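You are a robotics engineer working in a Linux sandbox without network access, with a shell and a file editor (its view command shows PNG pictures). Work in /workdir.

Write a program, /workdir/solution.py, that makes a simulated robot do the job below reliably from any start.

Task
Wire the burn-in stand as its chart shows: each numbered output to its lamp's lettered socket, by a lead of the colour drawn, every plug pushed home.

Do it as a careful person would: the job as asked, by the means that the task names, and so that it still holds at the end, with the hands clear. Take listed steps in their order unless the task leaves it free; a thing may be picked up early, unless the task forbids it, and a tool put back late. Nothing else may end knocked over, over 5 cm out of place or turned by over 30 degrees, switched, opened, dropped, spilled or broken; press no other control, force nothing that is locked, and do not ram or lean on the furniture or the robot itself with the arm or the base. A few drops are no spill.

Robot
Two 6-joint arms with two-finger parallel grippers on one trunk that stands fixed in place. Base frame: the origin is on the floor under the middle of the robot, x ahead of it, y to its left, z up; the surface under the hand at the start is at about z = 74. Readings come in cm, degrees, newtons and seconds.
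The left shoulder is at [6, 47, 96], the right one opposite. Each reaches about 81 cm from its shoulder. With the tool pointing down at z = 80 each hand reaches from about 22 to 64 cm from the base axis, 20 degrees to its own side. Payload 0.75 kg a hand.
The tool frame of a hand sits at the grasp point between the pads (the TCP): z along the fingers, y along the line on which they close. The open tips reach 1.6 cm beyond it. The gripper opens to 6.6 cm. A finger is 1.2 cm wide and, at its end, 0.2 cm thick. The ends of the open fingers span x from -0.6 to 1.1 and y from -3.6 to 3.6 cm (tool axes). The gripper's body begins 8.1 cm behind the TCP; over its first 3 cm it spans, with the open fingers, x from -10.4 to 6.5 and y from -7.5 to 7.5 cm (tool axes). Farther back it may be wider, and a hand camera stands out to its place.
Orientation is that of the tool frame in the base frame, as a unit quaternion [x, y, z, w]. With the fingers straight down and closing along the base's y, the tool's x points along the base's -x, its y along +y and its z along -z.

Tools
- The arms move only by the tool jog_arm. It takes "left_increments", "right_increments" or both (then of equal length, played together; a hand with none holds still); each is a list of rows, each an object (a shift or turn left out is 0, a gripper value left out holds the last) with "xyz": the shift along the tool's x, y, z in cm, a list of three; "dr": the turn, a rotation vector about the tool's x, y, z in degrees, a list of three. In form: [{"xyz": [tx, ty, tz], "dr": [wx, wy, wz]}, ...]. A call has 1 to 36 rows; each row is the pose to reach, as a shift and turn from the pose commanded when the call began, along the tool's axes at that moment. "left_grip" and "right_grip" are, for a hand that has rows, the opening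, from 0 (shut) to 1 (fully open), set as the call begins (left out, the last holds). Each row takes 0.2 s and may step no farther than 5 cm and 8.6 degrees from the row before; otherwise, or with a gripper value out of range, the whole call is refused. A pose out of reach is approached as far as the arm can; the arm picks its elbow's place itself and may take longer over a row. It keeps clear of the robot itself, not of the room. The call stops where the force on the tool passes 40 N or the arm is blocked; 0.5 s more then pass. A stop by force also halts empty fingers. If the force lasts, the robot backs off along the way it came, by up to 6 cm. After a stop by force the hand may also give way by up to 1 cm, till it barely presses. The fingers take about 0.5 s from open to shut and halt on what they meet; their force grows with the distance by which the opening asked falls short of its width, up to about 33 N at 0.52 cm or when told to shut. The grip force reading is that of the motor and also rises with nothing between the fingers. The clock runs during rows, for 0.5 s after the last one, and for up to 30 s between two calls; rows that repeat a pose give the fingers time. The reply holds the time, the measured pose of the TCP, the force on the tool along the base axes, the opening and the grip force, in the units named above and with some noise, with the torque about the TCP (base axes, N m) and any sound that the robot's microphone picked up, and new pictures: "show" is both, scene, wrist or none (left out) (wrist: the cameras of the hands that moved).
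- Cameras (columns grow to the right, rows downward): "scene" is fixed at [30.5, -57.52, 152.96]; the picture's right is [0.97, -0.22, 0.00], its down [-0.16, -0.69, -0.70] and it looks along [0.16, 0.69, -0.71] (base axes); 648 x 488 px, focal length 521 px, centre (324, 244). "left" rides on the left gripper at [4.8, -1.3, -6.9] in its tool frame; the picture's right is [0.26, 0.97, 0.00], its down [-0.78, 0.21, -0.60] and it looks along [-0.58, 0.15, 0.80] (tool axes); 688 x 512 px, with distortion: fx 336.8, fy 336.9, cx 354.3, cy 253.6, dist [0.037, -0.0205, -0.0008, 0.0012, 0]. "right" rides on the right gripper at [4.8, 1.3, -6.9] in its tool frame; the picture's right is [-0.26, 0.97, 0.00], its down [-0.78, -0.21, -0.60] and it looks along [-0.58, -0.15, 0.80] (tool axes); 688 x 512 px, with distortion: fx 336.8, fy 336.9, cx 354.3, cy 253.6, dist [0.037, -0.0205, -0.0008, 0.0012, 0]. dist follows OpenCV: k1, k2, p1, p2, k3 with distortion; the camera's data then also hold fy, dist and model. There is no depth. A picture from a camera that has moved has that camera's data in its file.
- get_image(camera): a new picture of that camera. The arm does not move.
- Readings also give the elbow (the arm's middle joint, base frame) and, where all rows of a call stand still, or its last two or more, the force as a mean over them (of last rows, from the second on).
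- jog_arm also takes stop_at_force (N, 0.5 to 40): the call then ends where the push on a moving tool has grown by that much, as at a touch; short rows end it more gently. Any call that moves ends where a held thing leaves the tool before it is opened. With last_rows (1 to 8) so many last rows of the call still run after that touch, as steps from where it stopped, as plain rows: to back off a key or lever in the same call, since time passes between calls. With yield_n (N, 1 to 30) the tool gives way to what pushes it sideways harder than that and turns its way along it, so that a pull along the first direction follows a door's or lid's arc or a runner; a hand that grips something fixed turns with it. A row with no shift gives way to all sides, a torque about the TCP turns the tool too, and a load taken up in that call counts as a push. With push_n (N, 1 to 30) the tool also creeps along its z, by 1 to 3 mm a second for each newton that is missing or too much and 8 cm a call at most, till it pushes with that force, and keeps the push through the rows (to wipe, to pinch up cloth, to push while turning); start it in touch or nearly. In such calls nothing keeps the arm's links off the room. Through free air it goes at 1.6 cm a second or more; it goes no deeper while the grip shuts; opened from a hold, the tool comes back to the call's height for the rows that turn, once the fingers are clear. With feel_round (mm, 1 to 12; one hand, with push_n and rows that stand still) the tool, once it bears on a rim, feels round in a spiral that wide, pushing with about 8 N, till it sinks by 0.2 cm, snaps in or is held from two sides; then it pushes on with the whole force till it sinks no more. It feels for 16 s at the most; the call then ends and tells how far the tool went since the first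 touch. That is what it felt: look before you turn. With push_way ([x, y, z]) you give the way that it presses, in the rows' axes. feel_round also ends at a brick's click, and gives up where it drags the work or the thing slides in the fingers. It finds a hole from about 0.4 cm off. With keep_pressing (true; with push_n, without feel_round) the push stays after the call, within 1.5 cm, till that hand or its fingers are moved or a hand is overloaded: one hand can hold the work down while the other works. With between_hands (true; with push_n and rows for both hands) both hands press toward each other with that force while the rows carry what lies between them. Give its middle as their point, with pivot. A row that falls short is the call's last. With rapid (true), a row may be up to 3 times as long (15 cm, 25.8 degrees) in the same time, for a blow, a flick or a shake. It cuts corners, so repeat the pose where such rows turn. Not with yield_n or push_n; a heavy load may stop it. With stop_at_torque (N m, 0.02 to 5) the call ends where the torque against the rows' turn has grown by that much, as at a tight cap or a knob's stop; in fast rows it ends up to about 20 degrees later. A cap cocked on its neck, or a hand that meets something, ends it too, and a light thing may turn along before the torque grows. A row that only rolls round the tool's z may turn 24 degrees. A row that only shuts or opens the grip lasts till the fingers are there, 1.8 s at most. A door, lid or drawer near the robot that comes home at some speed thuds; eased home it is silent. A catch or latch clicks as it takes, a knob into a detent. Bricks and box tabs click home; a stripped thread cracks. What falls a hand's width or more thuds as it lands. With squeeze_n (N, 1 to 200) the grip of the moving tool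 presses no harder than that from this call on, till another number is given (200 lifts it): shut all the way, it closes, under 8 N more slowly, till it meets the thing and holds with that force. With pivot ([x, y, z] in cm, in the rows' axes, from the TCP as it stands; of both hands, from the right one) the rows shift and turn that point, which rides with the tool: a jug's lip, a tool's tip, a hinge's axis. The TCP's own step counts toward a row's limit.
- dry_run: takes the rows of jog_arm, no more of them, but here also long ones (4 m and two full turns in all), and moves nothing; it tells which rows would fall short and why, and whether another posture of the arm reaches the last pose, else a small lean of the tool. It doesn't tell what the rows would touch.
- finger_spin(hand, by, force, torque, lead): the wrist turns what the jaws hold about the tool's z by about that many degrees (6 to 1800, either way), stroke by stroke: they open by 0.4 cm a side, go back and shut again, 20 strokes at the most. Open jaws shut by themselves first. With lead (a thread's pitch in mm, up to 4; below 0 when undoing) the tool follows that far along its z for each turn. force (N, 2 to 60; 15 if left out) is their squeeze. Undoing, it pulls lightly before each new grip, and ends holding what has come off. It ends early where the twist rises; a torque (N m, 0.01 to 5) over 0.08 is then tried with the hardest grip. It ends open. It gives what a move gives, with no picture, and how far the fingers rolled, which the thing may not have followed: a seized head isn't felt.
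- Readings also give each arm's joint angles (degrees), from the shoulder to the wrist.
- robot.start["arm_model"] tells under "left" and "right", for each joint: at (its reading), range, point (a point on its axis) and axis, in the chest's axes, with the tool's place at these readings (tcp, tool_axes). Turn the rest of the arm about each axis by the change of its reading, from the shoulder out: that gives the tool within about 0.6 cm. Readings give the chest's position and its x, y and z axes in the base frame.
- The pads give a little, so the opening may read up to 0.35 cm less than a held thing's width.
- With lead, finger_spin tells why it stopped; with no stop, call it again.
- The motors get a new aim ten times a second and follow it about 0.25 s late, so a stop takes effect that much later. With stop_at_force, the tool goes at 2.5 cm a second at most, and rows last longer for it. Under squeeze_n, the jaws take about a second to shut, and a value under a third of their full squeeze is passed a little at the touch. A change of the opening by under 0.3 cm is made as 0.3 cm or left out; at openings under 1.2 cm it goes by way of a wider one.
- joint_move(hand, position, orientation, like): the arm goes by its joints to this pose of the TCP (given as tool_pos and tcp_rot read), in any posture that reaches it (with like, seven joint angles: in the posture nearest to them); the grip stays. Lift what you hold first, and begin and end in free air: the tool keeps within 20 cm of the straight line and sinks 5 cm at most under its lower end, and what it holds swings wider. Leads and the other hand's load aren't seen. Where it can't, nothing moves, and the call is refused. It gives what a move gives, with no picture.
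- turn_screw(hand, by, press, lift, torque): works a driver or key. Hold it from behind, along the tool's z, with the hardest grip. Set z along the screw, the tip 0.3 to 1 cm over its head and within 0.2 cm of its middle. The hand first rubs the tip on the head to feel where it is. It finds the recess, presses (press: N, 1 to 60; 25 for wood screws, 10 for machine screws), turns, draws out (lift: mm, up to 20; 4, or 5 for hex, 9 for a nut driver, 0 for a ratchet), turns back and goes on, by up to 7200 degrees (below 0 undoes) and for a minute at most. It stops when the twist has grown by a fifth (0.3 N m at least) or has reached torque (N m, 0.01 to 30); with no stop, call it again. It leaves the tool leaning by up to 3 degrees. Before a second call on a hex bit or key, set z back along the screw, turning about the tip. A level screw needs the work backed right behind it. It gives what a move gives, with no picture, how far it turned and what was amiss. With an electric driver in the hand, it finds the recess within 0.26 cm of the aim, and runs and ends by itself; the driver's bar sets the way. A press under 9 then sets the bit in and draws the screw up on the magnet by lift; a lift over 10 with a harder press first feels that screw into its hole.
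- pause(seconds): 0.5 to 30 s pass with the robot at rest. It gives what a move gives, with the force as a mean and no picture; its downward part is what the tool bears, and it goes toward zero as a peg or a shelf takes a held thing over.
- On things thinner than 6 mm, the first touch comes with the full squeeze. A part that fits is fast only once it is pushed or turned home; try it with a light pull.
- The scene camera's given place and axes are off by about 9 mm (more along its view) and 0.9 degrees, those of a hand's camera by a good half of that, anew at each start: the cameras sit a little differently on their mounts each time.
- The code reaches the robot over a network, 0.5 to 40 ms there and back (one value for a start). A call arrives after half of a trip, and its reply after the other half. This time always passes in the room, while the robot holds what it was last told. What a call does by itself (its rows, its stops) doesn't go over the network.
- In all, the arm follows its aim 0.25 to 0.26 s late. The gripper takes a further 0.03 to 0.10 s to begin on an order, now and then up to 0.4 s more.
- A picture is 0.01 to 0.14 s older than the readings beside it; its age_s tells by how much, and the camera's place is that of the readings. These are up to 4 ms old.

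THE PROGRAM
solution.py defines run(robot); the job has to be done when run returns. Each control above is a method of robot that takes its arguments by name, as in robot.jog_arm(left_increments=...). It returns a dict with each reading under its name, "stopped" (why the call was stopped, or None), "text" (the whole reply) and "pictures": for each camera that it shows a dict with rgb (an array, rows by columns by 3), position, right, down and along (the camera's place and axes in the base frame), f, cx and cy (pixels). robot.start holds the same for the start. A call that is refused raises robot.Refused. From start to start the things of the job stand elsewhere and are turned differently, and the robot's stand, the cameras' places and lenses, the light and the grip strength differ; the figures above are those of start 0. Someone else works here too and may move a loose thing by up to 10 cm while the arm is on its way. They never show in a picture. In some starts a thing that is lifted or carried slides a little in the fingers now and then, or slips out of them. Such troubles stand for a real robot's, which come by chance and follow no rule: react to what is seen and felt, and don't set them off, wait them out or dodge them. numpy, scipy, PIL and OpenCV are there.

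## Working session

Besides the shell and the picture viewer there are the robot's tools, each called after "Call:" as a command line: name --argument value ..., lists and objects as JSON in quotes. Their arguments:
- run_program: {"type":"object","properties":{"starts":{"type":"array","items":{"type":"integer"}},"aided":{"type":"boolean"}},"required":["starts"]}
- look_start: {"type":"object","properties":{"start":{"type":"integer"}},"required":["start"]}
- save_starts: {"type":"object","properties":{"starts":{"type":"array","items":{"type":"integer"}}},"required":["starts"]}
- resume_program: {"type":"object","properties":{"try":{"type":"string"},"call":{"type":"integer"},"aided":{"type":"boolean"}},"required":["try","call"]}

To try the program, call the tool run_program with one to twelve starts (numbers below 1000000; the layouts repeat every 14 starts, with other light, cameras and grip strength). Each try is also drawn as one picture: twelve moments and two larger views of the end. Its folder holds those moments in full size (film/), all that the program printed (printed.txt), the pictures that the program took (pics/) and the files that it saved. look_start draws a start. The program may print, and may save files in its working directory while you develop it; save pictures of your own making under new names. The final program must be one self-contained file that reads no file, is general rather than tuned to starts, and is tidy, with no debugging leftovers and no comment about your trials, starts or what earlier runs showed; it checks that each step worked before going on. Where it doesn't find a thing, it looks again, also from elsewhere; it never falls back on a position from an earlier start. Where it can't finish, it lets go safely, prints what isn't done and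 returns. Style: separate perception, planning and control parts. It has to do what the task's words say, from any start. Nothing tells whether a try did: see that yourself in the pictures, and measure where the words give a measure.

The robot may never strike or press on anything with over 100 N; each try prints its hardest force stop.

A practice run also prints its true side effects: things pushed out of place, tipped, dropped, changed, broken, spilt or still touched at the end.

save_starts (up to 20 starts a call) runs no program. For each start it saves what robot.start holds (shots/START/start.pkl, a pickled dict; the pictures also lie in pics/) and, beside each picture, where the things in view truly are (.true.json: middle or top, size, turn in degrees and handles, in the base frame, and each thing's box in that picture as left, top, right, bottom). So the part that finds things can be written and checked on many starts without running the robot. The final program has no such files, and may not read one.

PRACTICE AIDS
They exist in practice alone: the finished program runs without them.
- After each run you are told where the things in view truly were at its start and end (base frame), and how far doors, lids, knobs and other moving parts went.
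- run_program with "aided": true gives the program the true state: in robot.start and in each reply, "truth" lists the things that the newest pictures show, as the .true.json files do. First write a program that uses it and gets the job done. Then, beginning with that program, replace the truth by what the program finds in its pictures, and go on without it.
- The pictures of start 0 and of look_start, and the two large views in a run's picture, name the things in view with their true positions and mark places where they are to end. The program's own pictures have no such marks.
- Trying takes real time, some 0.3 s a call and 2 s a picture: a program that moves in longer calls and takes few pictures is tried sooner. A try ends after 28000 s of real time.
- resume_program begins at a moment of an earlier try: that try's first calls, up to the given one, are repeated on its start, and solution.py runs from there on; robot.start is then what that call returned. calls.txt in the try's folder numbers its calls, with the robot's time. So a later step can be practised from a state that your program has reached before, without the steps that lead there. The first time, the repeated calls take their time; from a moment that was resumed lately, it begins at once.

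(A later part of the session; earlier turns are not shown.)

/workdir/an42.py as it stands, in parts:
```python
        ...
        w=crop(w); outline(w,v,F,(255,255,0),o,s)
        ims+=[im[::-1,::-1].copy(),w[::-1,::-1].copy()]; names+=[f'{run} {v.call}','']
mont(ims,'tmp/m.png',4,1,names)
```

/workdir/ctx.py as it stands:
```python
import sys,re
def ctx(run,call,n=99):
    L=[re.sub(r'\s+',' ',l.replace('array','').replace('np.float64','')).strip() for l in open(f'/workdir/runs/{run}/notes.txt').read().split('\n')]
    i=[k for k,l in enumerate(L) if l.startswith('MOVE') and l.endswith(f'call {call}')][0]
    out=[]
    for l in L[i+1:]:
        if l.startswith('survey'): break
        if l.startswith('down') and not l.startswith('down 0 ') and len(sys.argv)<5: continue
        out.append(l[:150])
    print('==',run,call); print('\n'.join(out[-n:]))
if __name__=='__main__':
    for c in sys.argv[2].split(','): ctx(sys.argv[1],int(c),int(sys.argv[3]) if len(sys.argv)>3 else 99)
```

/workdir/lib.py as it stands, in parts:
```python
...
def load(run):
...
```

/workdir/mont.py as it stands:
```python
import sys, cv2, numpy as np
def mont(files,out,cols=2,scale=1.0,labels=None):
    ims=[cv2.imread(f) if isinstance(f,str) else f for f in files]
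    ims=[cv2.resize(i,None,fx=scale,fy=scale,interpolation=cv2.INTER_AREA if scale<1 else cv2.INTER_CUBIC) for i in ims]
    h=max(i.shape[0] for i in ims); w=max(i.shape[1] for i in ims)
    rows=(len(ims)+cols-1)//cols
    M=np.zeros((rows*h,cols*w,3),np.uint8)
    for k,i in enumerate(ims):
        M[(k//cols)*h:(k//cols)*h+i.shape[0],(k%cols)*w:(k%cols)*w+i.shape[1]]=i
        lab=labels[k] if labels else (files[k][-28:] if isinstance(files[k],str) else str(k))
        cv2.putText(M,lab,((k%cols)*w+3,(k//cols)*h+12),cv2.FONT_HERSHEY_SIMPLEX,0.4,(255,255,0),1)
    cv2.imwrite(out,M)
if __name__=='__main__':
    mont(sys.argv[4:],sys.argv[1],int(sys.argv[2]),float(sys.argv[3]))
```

View /workdir/tmp/m.png

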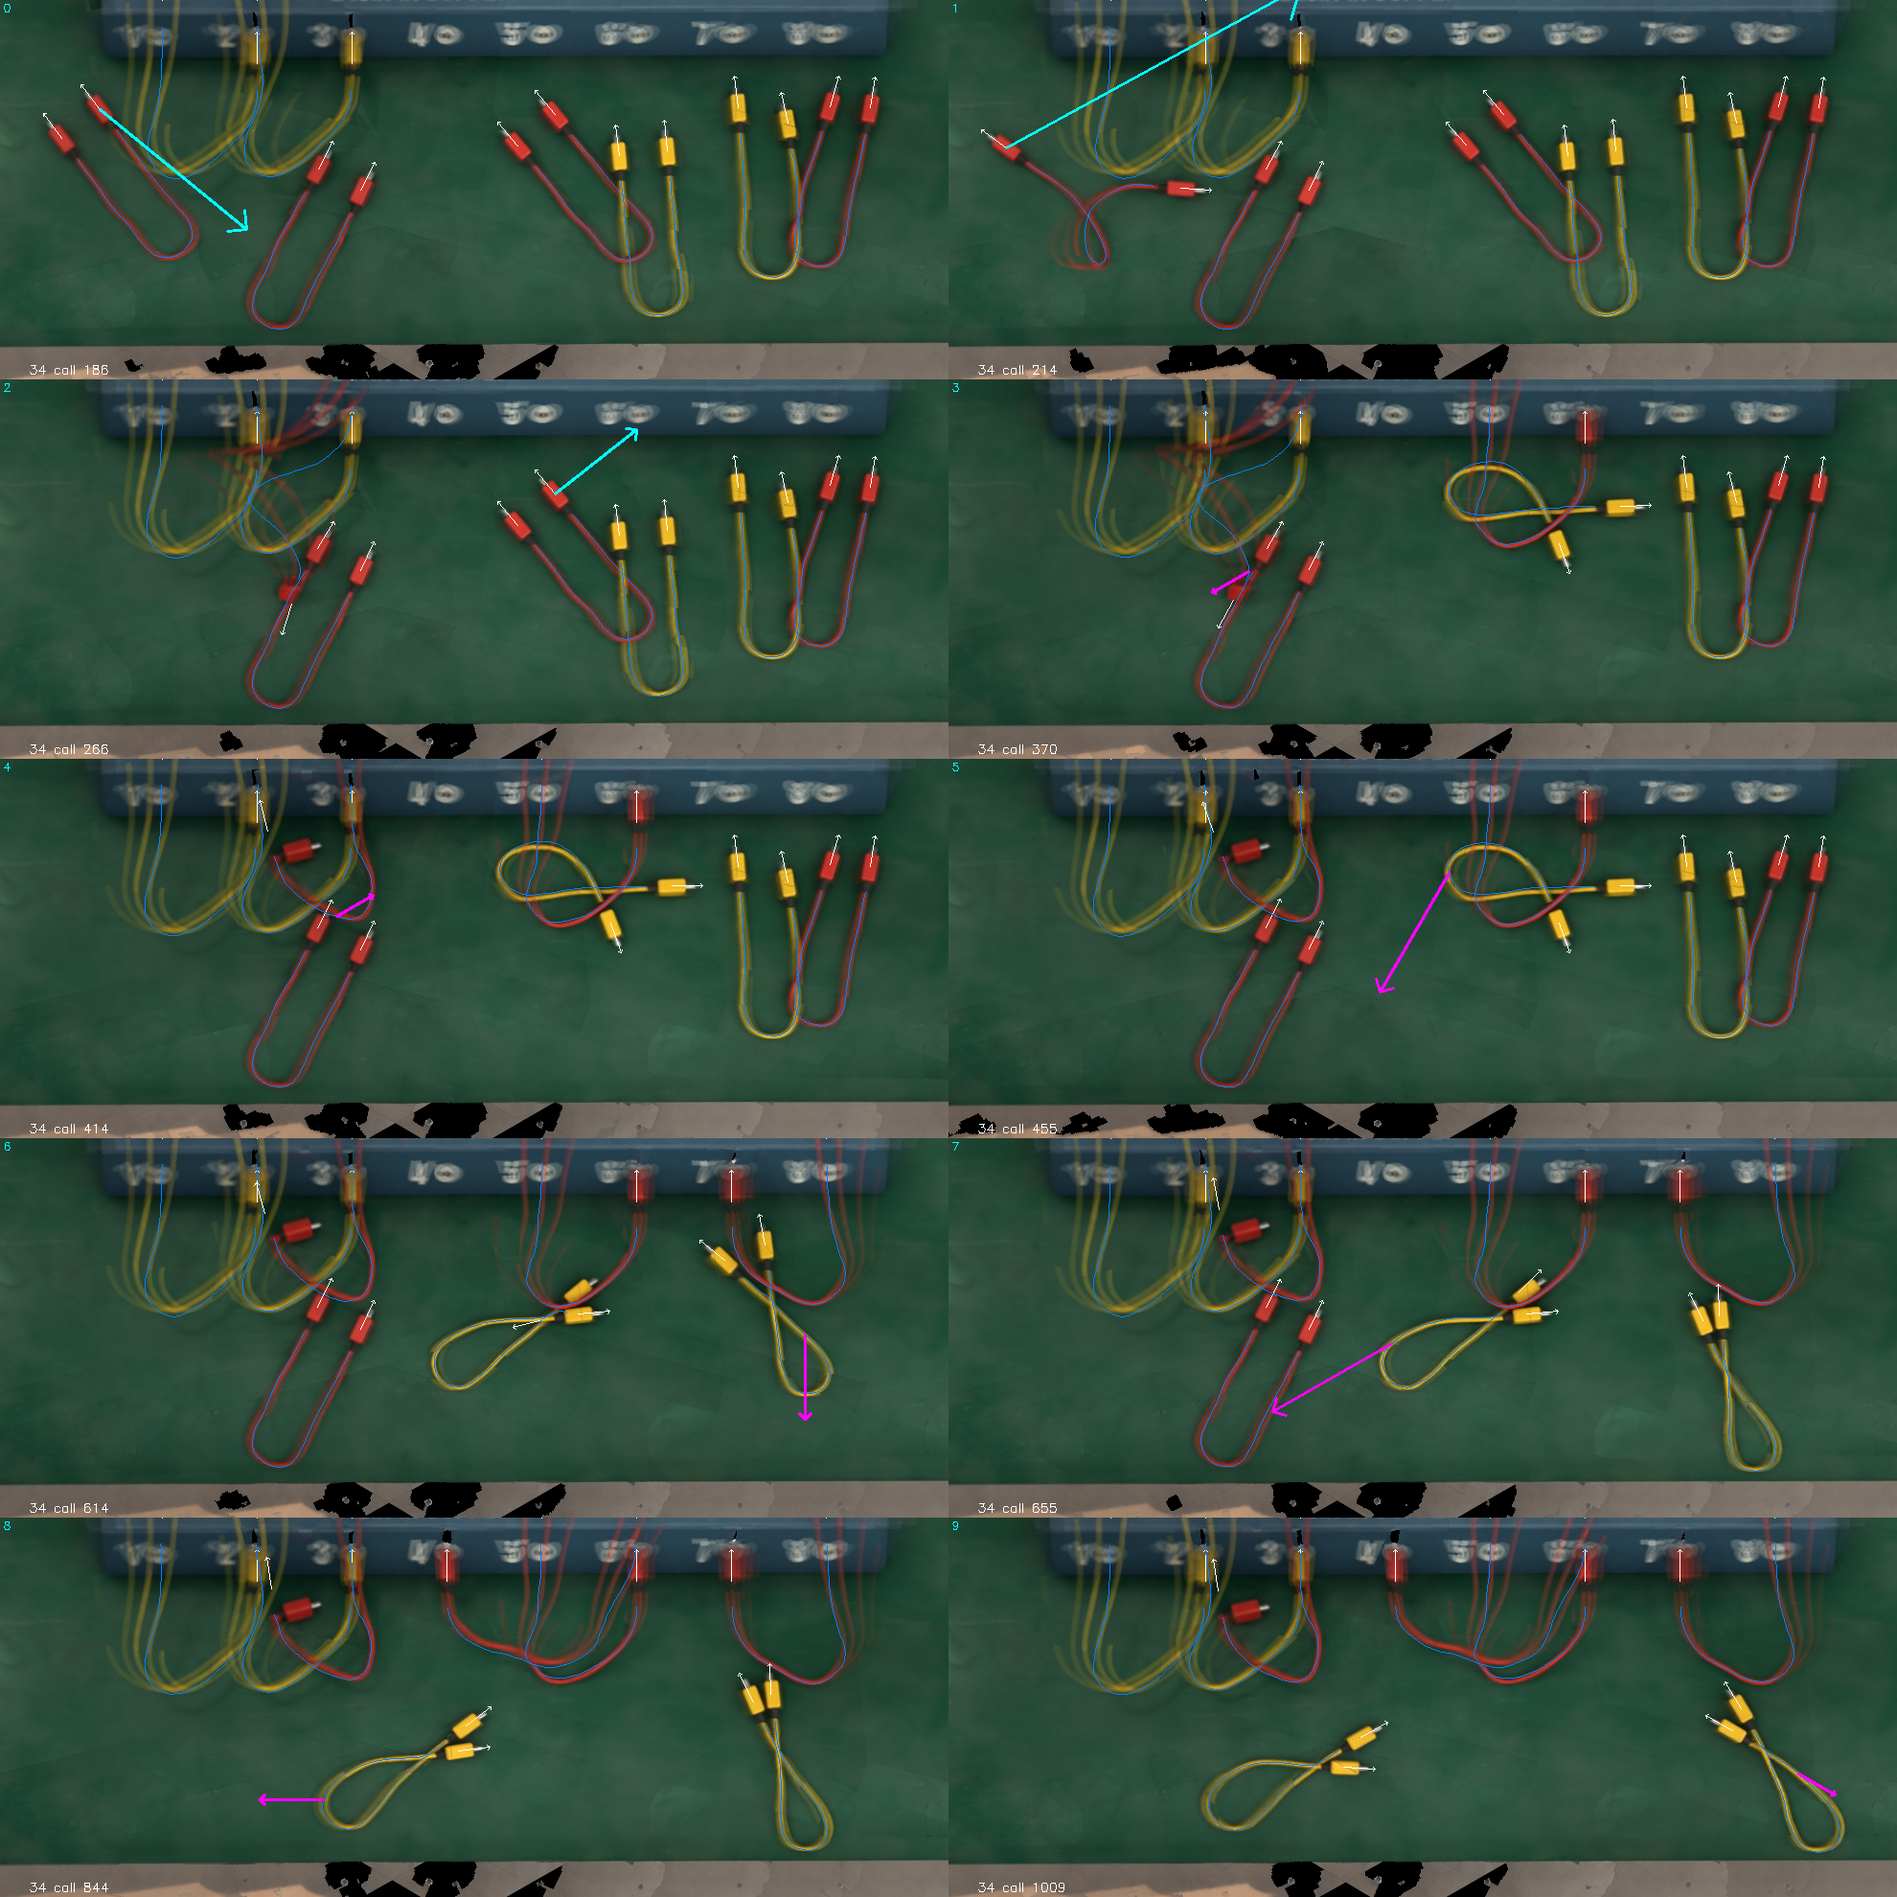

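```bash
cd /workdir && python3 short.py 017_start31 | sed 's/\[(.*//; s/the force on.*//; s/stopped in row.*hand)//' | cut -c1-150; python3 short.py 017_start35 | sed 's/\[((.*)\] \[/[/; s/\[((.*//' | cut -c1-150
```

```text
   calibrated [50.27 6.76 76.94 0.5 ] 0.66 [8, 11, 15, 16, 9, 14, 14, 12] 020 101 211 350 431 540 670 761
38 L10 y(36,28,0.1) h-27 (0, 1) l l16 r0 g2 c2.0 | 14 0 of 0 r42 r38 y32 y28 r23 r19c y14c y9 r5 r2 y-6 y-10 y-16 y-21 r-27c r-30
75 L10 y(40,34,0.1) h34 (1, 0) l l28 r0 g0 c0.0 | 14 1 of 1 r42 r38 y34 r23 r19c y14c y9 r5 r2 y-6 y-10 y-16 y-21 r-27c r-30
119 L54 r(34,5,0.0) h45 (0, 5) r l28 r0 g0 c0.0 | 14 2 of 2 r42 r38 r23 r19c y14c y9 r5 r2 y-6 y-10 y-16 y-21 r-27c r-30
155 L54 r(38,-2,0.3) h118 (1, 4) r l35 r12 g0 c5.2 | 14 3 of 3 r42 r38 r23 r19c y14c y9 r-2 y-6c y-10c y-16 y-21 r-27c r-30
217 L43 y(39,-6,0.2) h-1 (1, 3) l l35 r0 g0 c0.4 | 28 4 of 4 r42 r38 r23 r19c y14c y9 y-6 y-10 y-16 y-21 r-27c r-30 
270 L43 y(39,-9,0.1) h-100 (0, 4) l l28 r0 g0 c0.0 | 28 5 of 5 r42 r38 r23 r19c y14c y9 y-9 y-16 y-21 r-27c r-30 
323 L76 y(39,-21,0.2) h-18 (0, 7) r l28 r0 g6 c1.2 | 28 6 of 6 r42 r38 r23 r19c y14c y10T y-16 y-21 r-27c r-30 
375 L76 y(41,-16,-0.0) h41 (1, 6) r l22 r0 g0 c1.1 | 28 7 of 7 r42 r38 r23 r19c y14c y9T y-16 r-27c r-30c 
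431 L67 r(44,-27,-0.1) h-36 TOW 39,-23>31,-23 h-40 r l8 r0 gcord c5.0 | 28 8 of 8 r42 r38 r23 r19c y14c y9T r-27 r-30 
   SETBACK the fingers did not close on the cord alone 441
471 L02 r(35,38,0.1) h-16 REL 39,28 h0 l l-0 r0 g0 c4.1 | 28 8 of 8 r42 r38 r23 r19c y14c y9T r-27 r-30 
514 L02 r(37,41,0.2) h46 (0, 0) l l22 r0 g0 c0.8 | 28 8 of 8 r41 r28 r23 r19c y14c y9T r-27 r-30 
565 L02 r(40,28,0.1) h-47 (1, 2) l l28 r0 g0 c0.3 | 28 9 of 9 r28 r23 r19c y14c y10T r-27 r-30 
616 L21 y(42,14,0.1) h-3 TOW 36,10>28,10 h-4 l l8 r0 gcord c5.0 | 28 10 of 10 r23 r19c y14c y9T r-27 r-30 
   SETBACK the fingers did not close on the cord alone 626
656 L67 r(45,-27,-0.1) h-37 (0, 6) r l28 r0 g3 c2.6 | 28 10 of 10 r23 r19c y14c y9T r-27 r-30 
708 L67 r(42,-30,-0.0) h-47 (1, 7) r l28 r0 g0 c0.0 | 28 11 of 11 r23 r19c y14c y9T r-30 
760 L21 y(42,14,0.1) h-3 TOW 36,10>29,6 h-5 l l8 r0 gcord c6.5 | 28 12 of 12 r23 r19c y14 y9T 
   SETBACK the fingers did not close on the cord alone 770
800 L35 r(42,19,0.1) h29 REL 39,-4 h0 l l28 r0 g0 c3.0 HOIST 33,6 | 28 12 of 12 r23 r19c y14c y9T 
843 L35 r(32,3,0.1) h59 (0, 3) l l22 r0 g0 c0.4 | 28 12 of 12 y11T y9T r3 r-4 
   SETBACK the plug can't be pushed home as it is held 857
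887 L35 r(43,16,0.1) h4 (0, 3) l l28 r0 g2 c0.5 | 28 12 of 12 r16 y11Tc y9Tc r-3 
943 L35 r(41,-3,0.1) h-49 (1, 5) r l16 r0 g2 c2.0 | 28 13 of 13 y11Tc y9Tc r-3 
995 L21 y(41,9,0.3) h-68 TOW 33,21>28,30 h13 l l8 r0 gcord c8.0 | 28 14 of 14 y11T y9T 
1037 L21 y(36,18,0.7) h-67 TOW 32,26>29,28 h-63 l l8 r0 gcord c9.5 | 28 14 of 14 y18V?28 y18?28 
   STOPPED 1043 : the held thing left the tool; the commanded pose is now the measured one
   SETBACK the arm was stopped on its way 1046
1077 L21 y(37,18,0.3) h-48 TOW 31,28>29,32 h-57 l l8 r0 gcord c11.0 | 28 14 of 14 y19?27 y18V?27 
1117 L21 y(34,21,0.5) h-75 (1, 1) l l28 r0 g6 c1.4 | 28 14 of 14 y22V?28 y21?28 
   SETBACK something is in the way of the fingers 1126
1156 L21 y(36,22,0.1) h-32 TOW 28,27>28,33 h-32 l l8 r0 gcord c13.0 | 28 14 of 14 y22?28 y22V?28 
   STOPPED 1163 : the held thing left the tool; the commanded pose is now the measured one
   SETBACK the arm was stopped on its way 1166
1197 L21 y(34,21,0.4) h-75 (1, 1) l l28 r0 g0 c17.0 | 28 14 of 14 y22 y21 
   SETBACK something is in the way of the fingers 1204
1234 L43 y(55,11,8.1) h1 (1, 3) l l28 r0 g0 c0.0 | 28 14 of 14 y22V?27 y21?27 
1282 L21 y(34,21,0.4) h-75 TOW 30,29>28,33 h-62 l l8 r0 gcord c14.0 | 28 14 of 14 y22 y21 
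1323 L21 y(32,25,0.4) h-77 TOW 27,35>31,42 h-54 l Fl0 r0 gcord c15.5 | 28 14 of 14 y26V?28 y25?28 
   SETBACK the fingers did not close on the cord alone 1333
1363 L21 y(32,25,0.4) h-76 (1, 1) l l28 r0 g0 c16.4 | 28 14 of 14 y25V?28 y25?28 
   SETBACK something is in the way of the fingers 1370
1400 L21 y(34,25,-0.2) h-39 (0, 2) l l16 r0 g2 c18.8 | 28 14 of 14 y25V?28 y25?28 
   SETBACK something is in the way of the fingers 1409
1439 L21 y(32,25,0.4) h-74 (1, 1) l l22 r0 g3 c18.9 | 28 14 of 14 y26V?28 y25?28 
   SETBACK something is in the way of the fingers 1447
1477 L21 y(34,26,-0.2) h-30 (0, 2) l l16 r0 g5 c19.3 | 28 14 of 14 y26V?28 y25?28 
   SETBACK something is in the way of the fingers 1486
1516 L21 y(32,25,0.5) h-71 (1, 1) l l22 r0 g6 c19.5 | 28 14 of 14 y26V?28 y25?28 
   SETBACK something is in the way of the fingers 1525
1555 L21 y(32,25,0.5) h-72 (1, 1) l l22 r0 g5 c21.4 | 28 14 of 14 y26V?27 y25?27 
   SETBACK something is in the way of the fingers 1562
1592 L21 y(32,25,0.5) h-74 (1, 1) l l22 r0 g8 c19.0 | 28 14 of 14 y25V?28 y25?28 
   SETBACK something is in the way of the fingers 1600
1630 L21 y(32,25,0.5) h-73 TOW 28,33>28,37 h-61 l Fl0 r0 gcord c21.5 | 28 14 of 14 y25V?28 y25?28 
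1670 L21 y(31,28,0.3) h-81 (1, 1) l l28 r0 g6 c13.2 | 28 14 of 14 y28?28 y27V?28 
   SETBACK something is in the way of the fingers 1679
1709 L21 y(33,28,0.2) h-41 (0, 2) l l16 r0 g2 c18.8 | 28 14 of 14 y28 y28 
   SETBACK something is in the way of the fingers 1719
1749 L21 y(33,28,0.2) h-41 (0, 2) l l16 r0 g5 c20.5 | 28 14 of 14 y28 y28 
   SETBACK something is in the way of the fingers 1759
1789 L21 y(33,28,0.2) h-42 TOW 26,40>33,51 h132 l l8 r0 gcord c18.5 | 28 14 of 14 y28 y28 
   SETBACK the fingers did not close on the cord alone 1799
1829 L21 y(33,28,-0.3) h-53 (0, 2) l l28 r0 g0 c19.9 | 28 14 of 14 y28?27 y28V?27 
   REACH 1832 ['left hand out of reach, approached as far as the arm can: row 13 (row 13: joint 4, 6 at its end (1 is at the shoulder
   SETBACK the arm was stopped on its way 1835
1866 L21 y(33,28,0.2) h-38 (0, 2) l l16 r0 g8 c23.0 | 28 14 of 14 y28 y28 
   SETBACK the fingers did not close on the plug alone 1877
1907 L21 y(30,27,0.5) h-78 (1, 1) l l22 r0 g9 c15.7 | 28 14 of 14 y28 y27 
   SETBACK something is in the way of the fingers 1917
1947 L21 y(30,27,0.4) h-77 (1, 1) l l22 r0 g9 c18.6 | 28 14 of 14 y28 y27 
1999 L21 y(37,28,0.6) h178 REL 39,20 h0 l Fl-0 r0 g0 c14.5 | 28 15 of 15 y28 
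2043 L21 y(39,20,0.2) h-15 (0, 2) l l28 r0 g0 c0.0 | 28 15 of 15 y20 
S 2095 28 16 of 16 
   calibrated [50.92 5.64 77.06 -0.42] 0.58 [7, 10, 16, 16, 14, 15, 15, 12] 020 101 211 350 431 540 670 761
38 L10 y(41,28,0.1) h-18 (0, 1) l l28 r0 g0 c1.0 | 14 0 of 0 r44 r40 y32 y28 r20 r16 y14c y10 r5 r1 y-6 y-10 y-18 y-22 r-29 r-34
74 L10 y(44,32,0.2) h15 (1, 0) l l28 r0 g0 c0.0 | 14 1 of 1 r44 r40 y32 r20c r16 y14c y10 r5 r1 y-6 y-10 y-18 y-22 r-29 r-34
125 L76 y(38,-22,0.1) h18 (0, 7) r l28 r0 g0 c0.0 | 14 2 of 2 r44 r40 r20 r16 y14c y10 r5 r1 y-6 y-10 y-18 y-22 r-29 r-34
161 L76 y(38,-18,0.2) h61 (1, 6) r l28 r0 g0 c0.1 | 14 3 of 3 r44 r40 r20 r16 y14c y10 r5 r1 y-6 y-10 y-18 r-29c r-34
198 L67 r(44,-29,0.1) h4 (0, 6) r l28 r0 g0 c0.0 | 14 4 of 4 r44 r40 r20 r16 y14c y10 r5 r1 y-6 y-10 r-29 r-34
235 L67 r(45,-33,0.0) h-41 (1, 7) r l28 r0 g0 c0.0 | 14 5 of 5 r44 r40 r20 r16 y14c y10 r5 r1 y-6 y-10 r-33 [('proud', (1, 6), (0.16))]
272 L54 r(41,1,0.2) h-8 (0, 5) r l28 r0 g0 c0.0 | 14 6 of 6 r44 r40 r20 r16 y14c y10 r5 r1 y-6 y-10 [('proud', (1, 6), (0.23))]
309 L54 r(42,5,0.2) h44 (1, 4) r l35 r12 g0 c1.2 | 14 7 of 7 r44 r40 r20 r16 y14c y10 r5 y-6c y-10c
346 L43 y(44,-6,0.2) h-23 TOW 37,-3>32,-12 h-21 r l8 r0 gcord c5.0 | 14 8 of 8 r44 r40 r20 r16 y14c y10 y-6T y-10 [('proud', (1, 6), (0.16))]
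388 L21 y(44,14,0.1) h-22 (1, 1) l l28 r0 g0 c0.5 HOIST 40,15 | 28 8 of 8 r44 r40 r20 r16 y14c y10 y-10?28 y-11V?28 [('proud', (1, 7), (0.22))]
449 L21 y(39,17,0.9) h-97 TOW 40,22>33,26 h-100 l l8 r0 gcord c8.2 | 28 9 of 9 r44 r40 r19c y17 r17 y-10?28 y-10V?28 [('proud', (1, 7), (0.15))]
490 L21 y(55,28,8.4) h2 (1, 1) l l28 r0 g0 c0.0 | 28 8 of 9 r44 r40 y28 y22 r19 r17 y-10?28 y-11V?28 [('proud', (1, 4), (0.24))]
538 L21 y(56,28,8.3) h3 (1, 1) l l28 r0 g0 c0.0 | 28 8 of 9 r44 r40 y28 y22 r19 r17 y-10?28 y-11V?28 [('proud', (1, 7), (0.16)), ('proud', (1, 4), (0.
586 L21 y(56,28,8.4) h2 (1, 1) l l28 r0 g0 c0.0 | 28 8 of 9 r44 r40 y28 y22 r19 r17 y-10?28 y-10V?28 [('proud', (1, 7), (0.18)), ('proud', (1, 4), (0.
634 L21 y(34,22,0.2) h-120 (0, 2) l l28 r0 g0 c0.0 | 28 9 of 9 r44 r40 y22 r19 r17 y-10?28 y-11V?28
686 L21 y(56,28,8.4) h2 (1, 1) l l28 r0 g0 c0.0 | 28 9 of 10 r44 r40 y28 r19 r17 y-10?28 y-11V?28 [('proud', (1, 6), (0.16))]
734 L21 y(56,28,8.3) h3 (1, 1) l l28 r0 g0 c0.0 | 28 9 of 10 r44 r40 y28 r19 r17 y-10?28 y-11V?28
782 L21 y(56,28,8.4) h2 (1, 1) l l28 r0 g0 c0.0 | 28 9 of 10 r44 r40 y28 r19 r17 y-10V?28 y-11?28 [('proud', (1, 7), (0.16)), ('proud', (1, 4), (0.23)
830 L02 r(42,40,0.2) h-14 TOW 35,41>29,41 h-15 l l-10 r0 gcord c5.0 | 28 10 of 10 r44 r40 r19 r17 y-10?28 y-11V?28
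871 L35 r(41,17,0.5) h53 REL 37,-5 h0 l l28 r0 g0 c3.0 | 28 10 of 10 r44 r39 r19 r17 y-10?28 y-11V?28 [('proud', (1, 6), (0.17)), ('proud', (1, 4), (0
913 L02 r(36,39,0.2) h-12 REL 37,22 h-30 l l-0 r0 g0 c5.1 | 28 10 of 10 r44 r39 r14 r-5 y-10?28 y-11V?28 [('proud', (1, 4), (0.19))]
955 L02 r(42,42,0.2) h42 (0, 0) l l22 r0 g0 c1.3 | 28 10 of 10 r42 r22 r14?29 r-5V?29 y-10?28 y-11V?28
1006 L02 r(37,22,0.2) h-63 (1, 2) l l28 r0 g0 c0.0 | 28 11 of 11 r22 r14?29 r-5V?29 y-10?28 y-11V?28 [('proud', (1, 7), (0.15))]
1057 L35 r(38,14,0.2) h73 (0, 3) l l28 r0 g0 c0.0 | 28 12 of 12 r14?29 r-5V?29 y-10?28 y-11V?28 [('proud', (1, 7), (0.16))]
1108 L35 r(37,-6,0.3) h-50 (1, 5) r l28 r0 g0 c0.0 | 28 13 of 13 r-6 y-10?28 y-11V?28 [('proud', (1, 7), (0.18))]
1161 L21 y(56,28,8.3) h2 (1, 1) l l28 r0 g0 c0.0 | 28 13 of 14 y28 y-10?28 y-11V?28
1210 L43 y(39,-10,0.2) h18 TOW 33,-11>29,-11 h7 r l8 r0 gcord c6.5 | 28 14 of 14 y-9V?28 y-11?28 [('proud', (1, 6), (0.15))]
1236 L43 y(35,-10,0.1) h6 REL 40,10 h30 r l38 r0 g0 c5.4 | 14 14 of 14 y-10 y-11 [('proud', (1, 7), (0.17)), ('proud', (1, 4), (0.27))]
1279 L21 y(56,28,8.4) h2 (1, 1) l l28 r0 g0 c0.0 | 28 13 of 14 y28 y10 y-10
1313 L43 y(40,-10,0.2) h-46 (0, 4) l l28 r0 g0 c0.0 | 14 14 of 14 y10 y-10
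1370 L21 y(56,28,8.3) h2 (1, 1) l l28 r0 g0 c0.0 | 28 14 of 15 y28 y10 [('proud', (1, 7), (0.17)), ('proud', (1, 4), (0.31))]
1418 L21 y(56,28,8.4) h3 (1, 1) l l28 r0 g0 c0.0 | 28 14 of 15 y28 y10 [('proud', (1, 7), (0.21)), ('proud', (1, 4), (0.3))]
1466 L21 y(56,28,8.4) h2 (1, 1) l l28 r0 g0 c0.0 | 28 14 of 15 y28 y10 [('proud', (1, 7), (0.17)), ('proud', (1, 4), (0.31))]
1499 L43 y(40,10,0.1) h54 (1, 3) l l28 r0 g0 c0.0 | 14 15 of 15 y10 [('proud', (1, 7), (0.16)), ('proud', (1, 4), (0.35))]
1553 L54 r(55,1,8.3) h-3 (1, 4) l l28 r-12 g0 c0.6 | 28 15 of 16 r1 [('proud', (1, 6), (0.17)), ('proud', (1, 5), (0.15))]
1601 L21 y(56,28,8.4) h2 (1, 1) l l28 r0 g0 c0.0 | 28 15 of 16 y28 [('proud', (1, 7), (0.23))]
1634 L67 r(55,-26,8.3) h0 (1, 7) r l28 r0 g0 c0.0 | 14 16 of 16 [('proud', (1, 7), (0.15)), ('proud', (1, 5), (0.14))]
1667 L76 y(55,-17,8.3) h0 (1, 6) r l28 r0 g0 c0.0 | 14 16 of 16 [('proud', (1, 6), (0.18)), ('proud', (1, 5), (0.15))]
1716 L21 y(56,28,8.4) h2 (1, 1) l l28 r0 g0 c0.0 | 28 15 of 16 y28
1750 L43 y(56,10,8.3) h0 (1, 3) l l28 r0 g0 c0.0 | 14 16 of 16 [('proud', (1, 3), (0.35))]
1799 L21 y(56,28,8.3) h2 (1, 1) l l28 r0 g0 c0.0 | 28 15 of 16 y28
S 1832 14 16 of 16
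```

```bash
cd /workdir && cat > an49.py <<'E'
exec(open('lib.py').read())
ims=[]
for run,calls in eval(sys.argv[1]):
    WANT=lambda i:i in calls
    log,ch,V=load(run)
    for v in V:
        im=np.clip(v.rgb[::-1,::-1,::-1]*1.3,0,255).astype(np.uint8)[60:400,170:560].copy(); cv2.putText(im,f'{run} {v.call}',(30,14),0,0.5,(255,255,255)); ims.append(im)
mont(ims,'tmp/m.png',4,1.0)
E
python3 ctx.py 017_start31 1117,1197,1400,1555 6 x; python3 ctx.py 017_start31 431,616,760 6 x;  python3 ctx.py 017_start35 490 12; python3 an49.py "(('017_start31',(1120,1121,1200,1201,1403,1404,1558,1559,1950,1951)),('017_start34',(889,890,1431,1432)))"
```

```text
== 017_start31 1117
approach 1 [-0.18 0.09 -0.1 -0.01 14.64 7.96] 0.85 0 z 1.02
approach 2 [-0.1 -0.09 -0.28 4. 2.48 12.35] 0.89 0 z 0.85
down 0.9 [ 0.03 -0.02 -0.81 -0.3 -0.5 -0.41] [-0.5 0.1 0.2]
down 0.5 [-0.09 0.16 -0.68 0.43 0.16 -0.17] [-0.4 0.4 3.4]
down 0.2 [-0.09 0.15 -0.62 0.64 0.63 0.42] [-1.2 1. 10.6]
SETBACK something is in the way of the fingers 1126
== 017_start31 1197
approach 1 [-0.17 0.03 -0.1 -1.83 11.73 9.25] 0.85 0 z 0.97
approach 2 [-0.06 -0.14 -0.29 2.88 -1.59 13.96] 0.91 0 z 0.78
down 0.9 [-0.13 0.03 -1.11 0.19 0.26 -0.35] [-1.6 2.4 8.6]
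SETBACK something is in the way of the fingers 1204
== 017_start31 1400
approach 1 [-0.34 0.12 0.88 -4.67 7.32 3.15] 0.83 0 z 1.36
approach 2 [-0.35 0.06 0.89 0.6 8.15 3.49] 0.83 0 z 1.36
down 0.9 [ 0.1 0. -0.93 0.02 0.22 -0.11] [-1.4 2.5 1. ]
down 0.5 [-0.03 0.11 -0.49 0.23 -0.02 0.03] [-1.2 0.6 1.4]
down 0.2 [-0.06 0.09 -0.44 0.22 -0.02 -0.43] [-1.8 0.9 10.5]
SETBACK something is in the way of the fingers 1409
== 017_start31 1555
approach 1 [-0.24 0.25 0.02 3.89 10.06 6.55] 0.85 0 z 1.14
approach 2 [-0.15 0.07 -0.13 6.37 2.04 9.79] 0.86 0 z 0.99
down 0.9 [-0.19 0.08 -0.99 0.19 0.2 -0.25] [-0.2 0.8 4.1]
SETBACK something is in the way of the fingers 1562
== 017_start31 431
down 0.9 [-0.24 -0.04 -0.96 -0.32 0.36 0.18] [ 0.2 -0.4 1.9]
down 0.5 [ 0.02 0.02 -0.43 0.12 -0.18 0.17] [-0.3 -1.2 1.4]
down 0.2 [ 0.05 0.02 -0.27 0.11 -0.21 0.13] [-0.9 -0.1 1.3]
down 0 [ 0.08 0.02 -0.04 0.16 -0.35 0.12] [-1.6 -1.5 4.6]
cord 0.24 25.8
SETBACK the fingers did not close on the cord alone 441
== 017_start31 616
down 0.9 [-0.1 0.12 -0.92 0.41 0.19 -0.07] [1.1 0.2 0.1]
down 0.5 [ 0.03 0.01 -0.44 0.09 0.17 -0.08] [ 0.2 -0.5 0.9]
down 0.2 [ 0.1 -0.07 -0.28 -0.23 -0.25 -0.09] [-3.6 4.1 3.4]
down 0 [ 0.09 -0.04 -0.26 -0.2 -0.26 -0.06] [-4.7 4.9 9. ]
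cord 0.24 25.7
SETBACK the fingers did not close on the cord alone 626
== 017_start31 760
down 0.9 [-0.08 0.08 -0.99 0.33 0.29 -0.05] [ 0.6 -0.3 0.7]
down 0.5 [ 0.01 -0.06 -0.47 0.01 -0.12 0.06] [-1.5 1. 1.5]
down 0.2 [ 0.04 -0.08 -0.3 -0.12 -0.22 0.06] [-4. 4.6 5.1]
cord 0.24 25.7
SETBACK the fingers did not close on the cord alone 770
== 017_start35 490
down 0 [ 0.01 0.03 -0.01 0.07 -0.11 -0.01] [0.4 0.1 0.9]
shut 1.2
push 2 [-0.28 -0. 0.17] [-8.99 3.99 7.26] call 498
push 7 [-0.28 -0. 0.17] [-10.4 2.59 5.33] call 499
push 13 [-0.25 -0. 0.16] [-17.85 2.15 5.97] call 500
push 19 [-0.25 -0.01 0.15] [-20.33 2.74 5.37] call 501
push 25 [-0.24 -0.02 0.13] [-23.02 1.54 4.27] call 502
push 31 [-0.24 -0.03 0.1 ] [-30.15 1.65 2.76] call 503
push 37 [-0.22 -0.03 0.09] [-32.24 0.52 2.18] call 504
```

View /workdir/tmp/m.png

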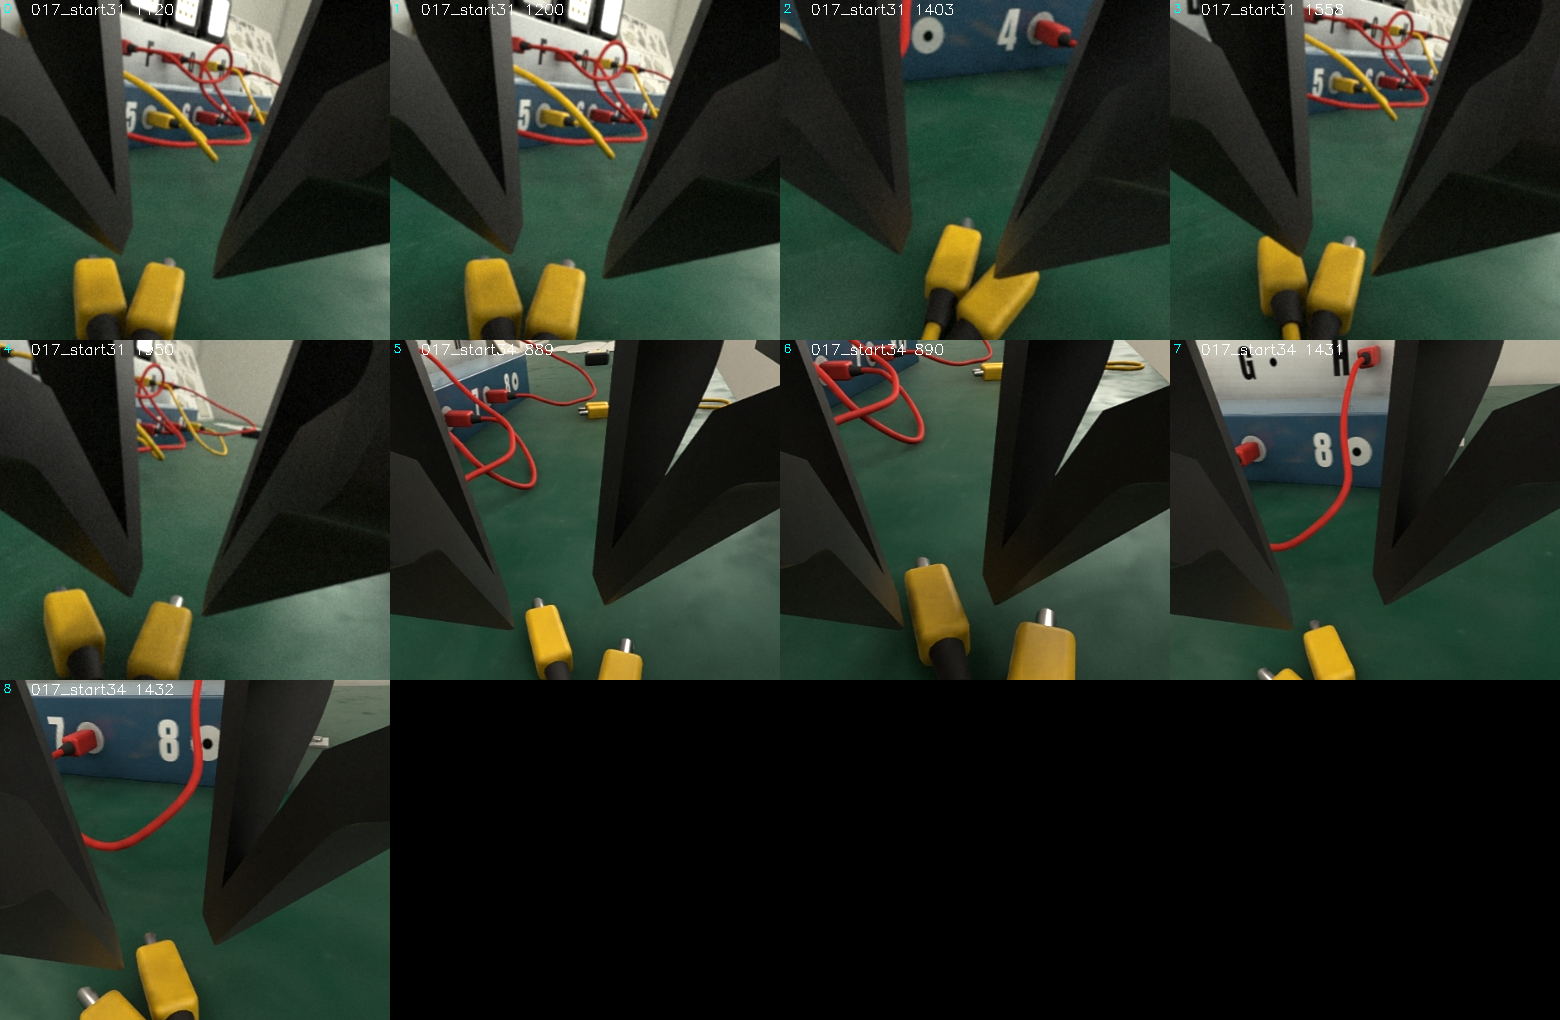

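```bash
cd /workdir && for r in 013 014 017; do echo $r $(cat runs/${r}_*/notes.txt | grep '^ cord' | awk '{print $2"/"$3}' | tr '\n' ' '); echo " left tool: $(cat runs/${r}_*/notes.txt | grep -c 'held thing left')"; done; python3 - <<'E'
import pickle
log=pickle.load(open('runs/017_start31/log.pkl','rb'))
for i in (438,439,440,623,624,625):
    n,kw,r=log[i]; s='right' if 'right_increments' in kw else 'left'
    print(i,kw.get(s+'_grip'),r[s+'_width'],r[s+'_grip_force'],r['text'][:100].replace('\n','|'))
E
grep -n -B14 -A14 '^MOVE.*call 490' runs/017_start35/notes.txt | cut -c1-200 | grep -vE 'down|push' | head -30
```

```text
013 0.27/32.5 0.3/33.0 0.18/32.6 0.21/33.1 0.23/31.1 0.22/30.8 0.23/30.8 0.2/31.2 0.22/30.9 0.23/31.0 0.2/30.6 0.29/30.7 0.29/31.0 0.24/32.9 0.3/32.8 0.21/33.2 0.28/32.2 0.17/32.1 0.24/32.2 0.24/32.0 0.21/32.2 0.27/28.1 0.29/27.7 0.21/27.6 0.25/27.7 0.23/28.3 0.25/28.2 0.25/33.1 0.21/32.5 0.29/33.4 0.22/32.8 0.18/32.6 0.21/33.4 0.22/32.8 0.28/33.0 0.29/33.0 0.24/32.8
 left tool: 0
014 0.27/30.8 0.23/31.0 0.31/30.9 0.27/28.0 0.29/28.2 0.27/28.2 0.29/28.2 0.27/28.2 0.0/22.2 0.0/22.3 0.21/28.0 0.0/21.3 0.27/28.3 0.0/20.8 0.18/32.1 0.28/33.3 0.22/33.0 0.0/18.7 0.23/25.2 0.25/25.2 0.23/25.5 0.3/25.6 0.3/24.9 0.28/24.5 0.25/25.0 0.28/25.2 0.23/24.9 0.29/26.8 0.3/26.6 0.29/27.2 0.26/27.0 0.29/27.6 0.25/32.9 0.27/34.0 0.21/33.1 0.28/33.3 0.28/32.8 0.19/33.3 0.21/32.9 0.31/27.2 0.31/26.8 0.22/27.0 0.22/27.5 0.3/29.1 0.22/29.1
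 left tool: 0
017 0.34/6.7 0.24/22.6 0.36/3.9 0.36/4.9 0.33/2.6 0.36/6.0 0.36/4.4 0.36/7.2 0.35/4.4 0.36/5.9 0.37/5.8 0.34/6.0 0.24/33.1 0.37/5.2 0.39/8.4 0.36/5.3 0.37/4.6 0.34/4.9 0.37/4.7 0.39/6.4 0.37/5.4 0.34/3.9 0.24/25.8 0.24/25.7 0.24/25.7 0.36/6.6 0.36/7.4 0.45/6.1 0.6/8.5 0.36/8.0 0.27/25.4 0.35/5.8 0.37/8.1 0.28/31.0 0.35/7.0 0.37/6.8 0.36/6.8 0.35/5.0 0.34/5.1 0.35/4.7 0.28/0.0 0.34/6.8 0.35/5.7 0.13/0.0 0.34/6.1 0.35/6.9 0.33/6.1 0.35/6.9 0.34/5.9 0.24/33.2 0.36/6.7 0.36/6.0 0.36/6.0 0.34/6.0
 left tool: 6
438 0.03333333333333333 0.24 25.8 time: 1339.9|left_tool_pos: [27.81, 36.88, 104.1]|left_tcp_rot: [-0.009, 0.999, -0.034, -0.002]|left
439 0.30303030303030304 2.04 0.0 time: 1341.7|left_tool_pos: [27.81, 36.88, 104.1]|left_tcp_rot: [-0.009, 0.999, -0.034, -0.002]|left
440 None 2.04 0.1 time: 1344.2|left_tool_pos: [27.81, 36.88, 104.1]|left_tcp_rot: [-0.009, 0.999, -0.034, -0.002]|left
623 0.03333333333333333 0.24 25.7 time: 1977.0|left_tool_pos: [36.25, 9.25, 75.83]|left_tcp_rot: [0.006, 0.998, -0.022, 0.056]|left_wr
624 0.30303030303030304 1.89 0.0 time: 1978.1|left_tool_pos: [36.36, 9.5, 75.82]|left_tcp_rot: [0.008, 0.998, -0.019, 0.054]|left_wri
625 None 2.04 0.0 time: 1980.6|left_tool_pos: [34.88, 9.56, 89.51]|left_tcp_rot: [0.014, 0.999, -0.02, 0.047]|left_wri
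209-survey 449 28 seated 9 of 9 loose  r44 r40 r19c y17 r17 y-10?28 y-10V?28 [] [('proud', (1, 7), np.float64(0.15))] t 1256.4
210-  -- t 1256.4 449 cpu 207.613375709
211-  tow 4.1 2.1 [39.72 22.48 77.77] [32.79 26.48 74.71]
212- option (2, 1, 1) [38.96 16.78 75.51] -97 (0, 2) cost -10.0 ('Tow', None, np.float64(8.2))
218- cord 0.33 6.1
219-survey 475 14 seated 8 of 9 loose  r44 r40 y28 y22 r19 r17 y-10?28 y-11V?28 [] [('proud', (1, 4), np.float64(0.24))] t 1341.6
220-survey 490 28 seated 8 of 9 loose  r44 r40 y28 y22 r19 r17 y-10?28 y-11V?28 [] [('proud', (1, 4), np.float64(0.24))] t 1404.1
221-  -- t 1404.1 490 cpu 240.000483539
222- option (2, 1, 1) [55.49 28.1  83.04] 2 (1, 1) cost 5.3 ('Push', (1, 1), np.float64(0.0))
228- shut 1.2
236-survey 523 14 seated 8 of 9 loose  r44 r40 y28 y22 r19 r17 y-10V?27 y-11?27 [] [('proud', (1, 7), np.float64(0.16)), ('proud', (1, 4), np.float64(0.2))] t 1493.1
237-survey 538 28 seated 8 of 9 loose  r44 r40 y28 y22 r19 r17 y-10?28 y-11V?28 [] [('proud', (1, 7), np.float64(0.16)), ('proud', (1, 4), np.float64(0.2))] t 1556.2
```

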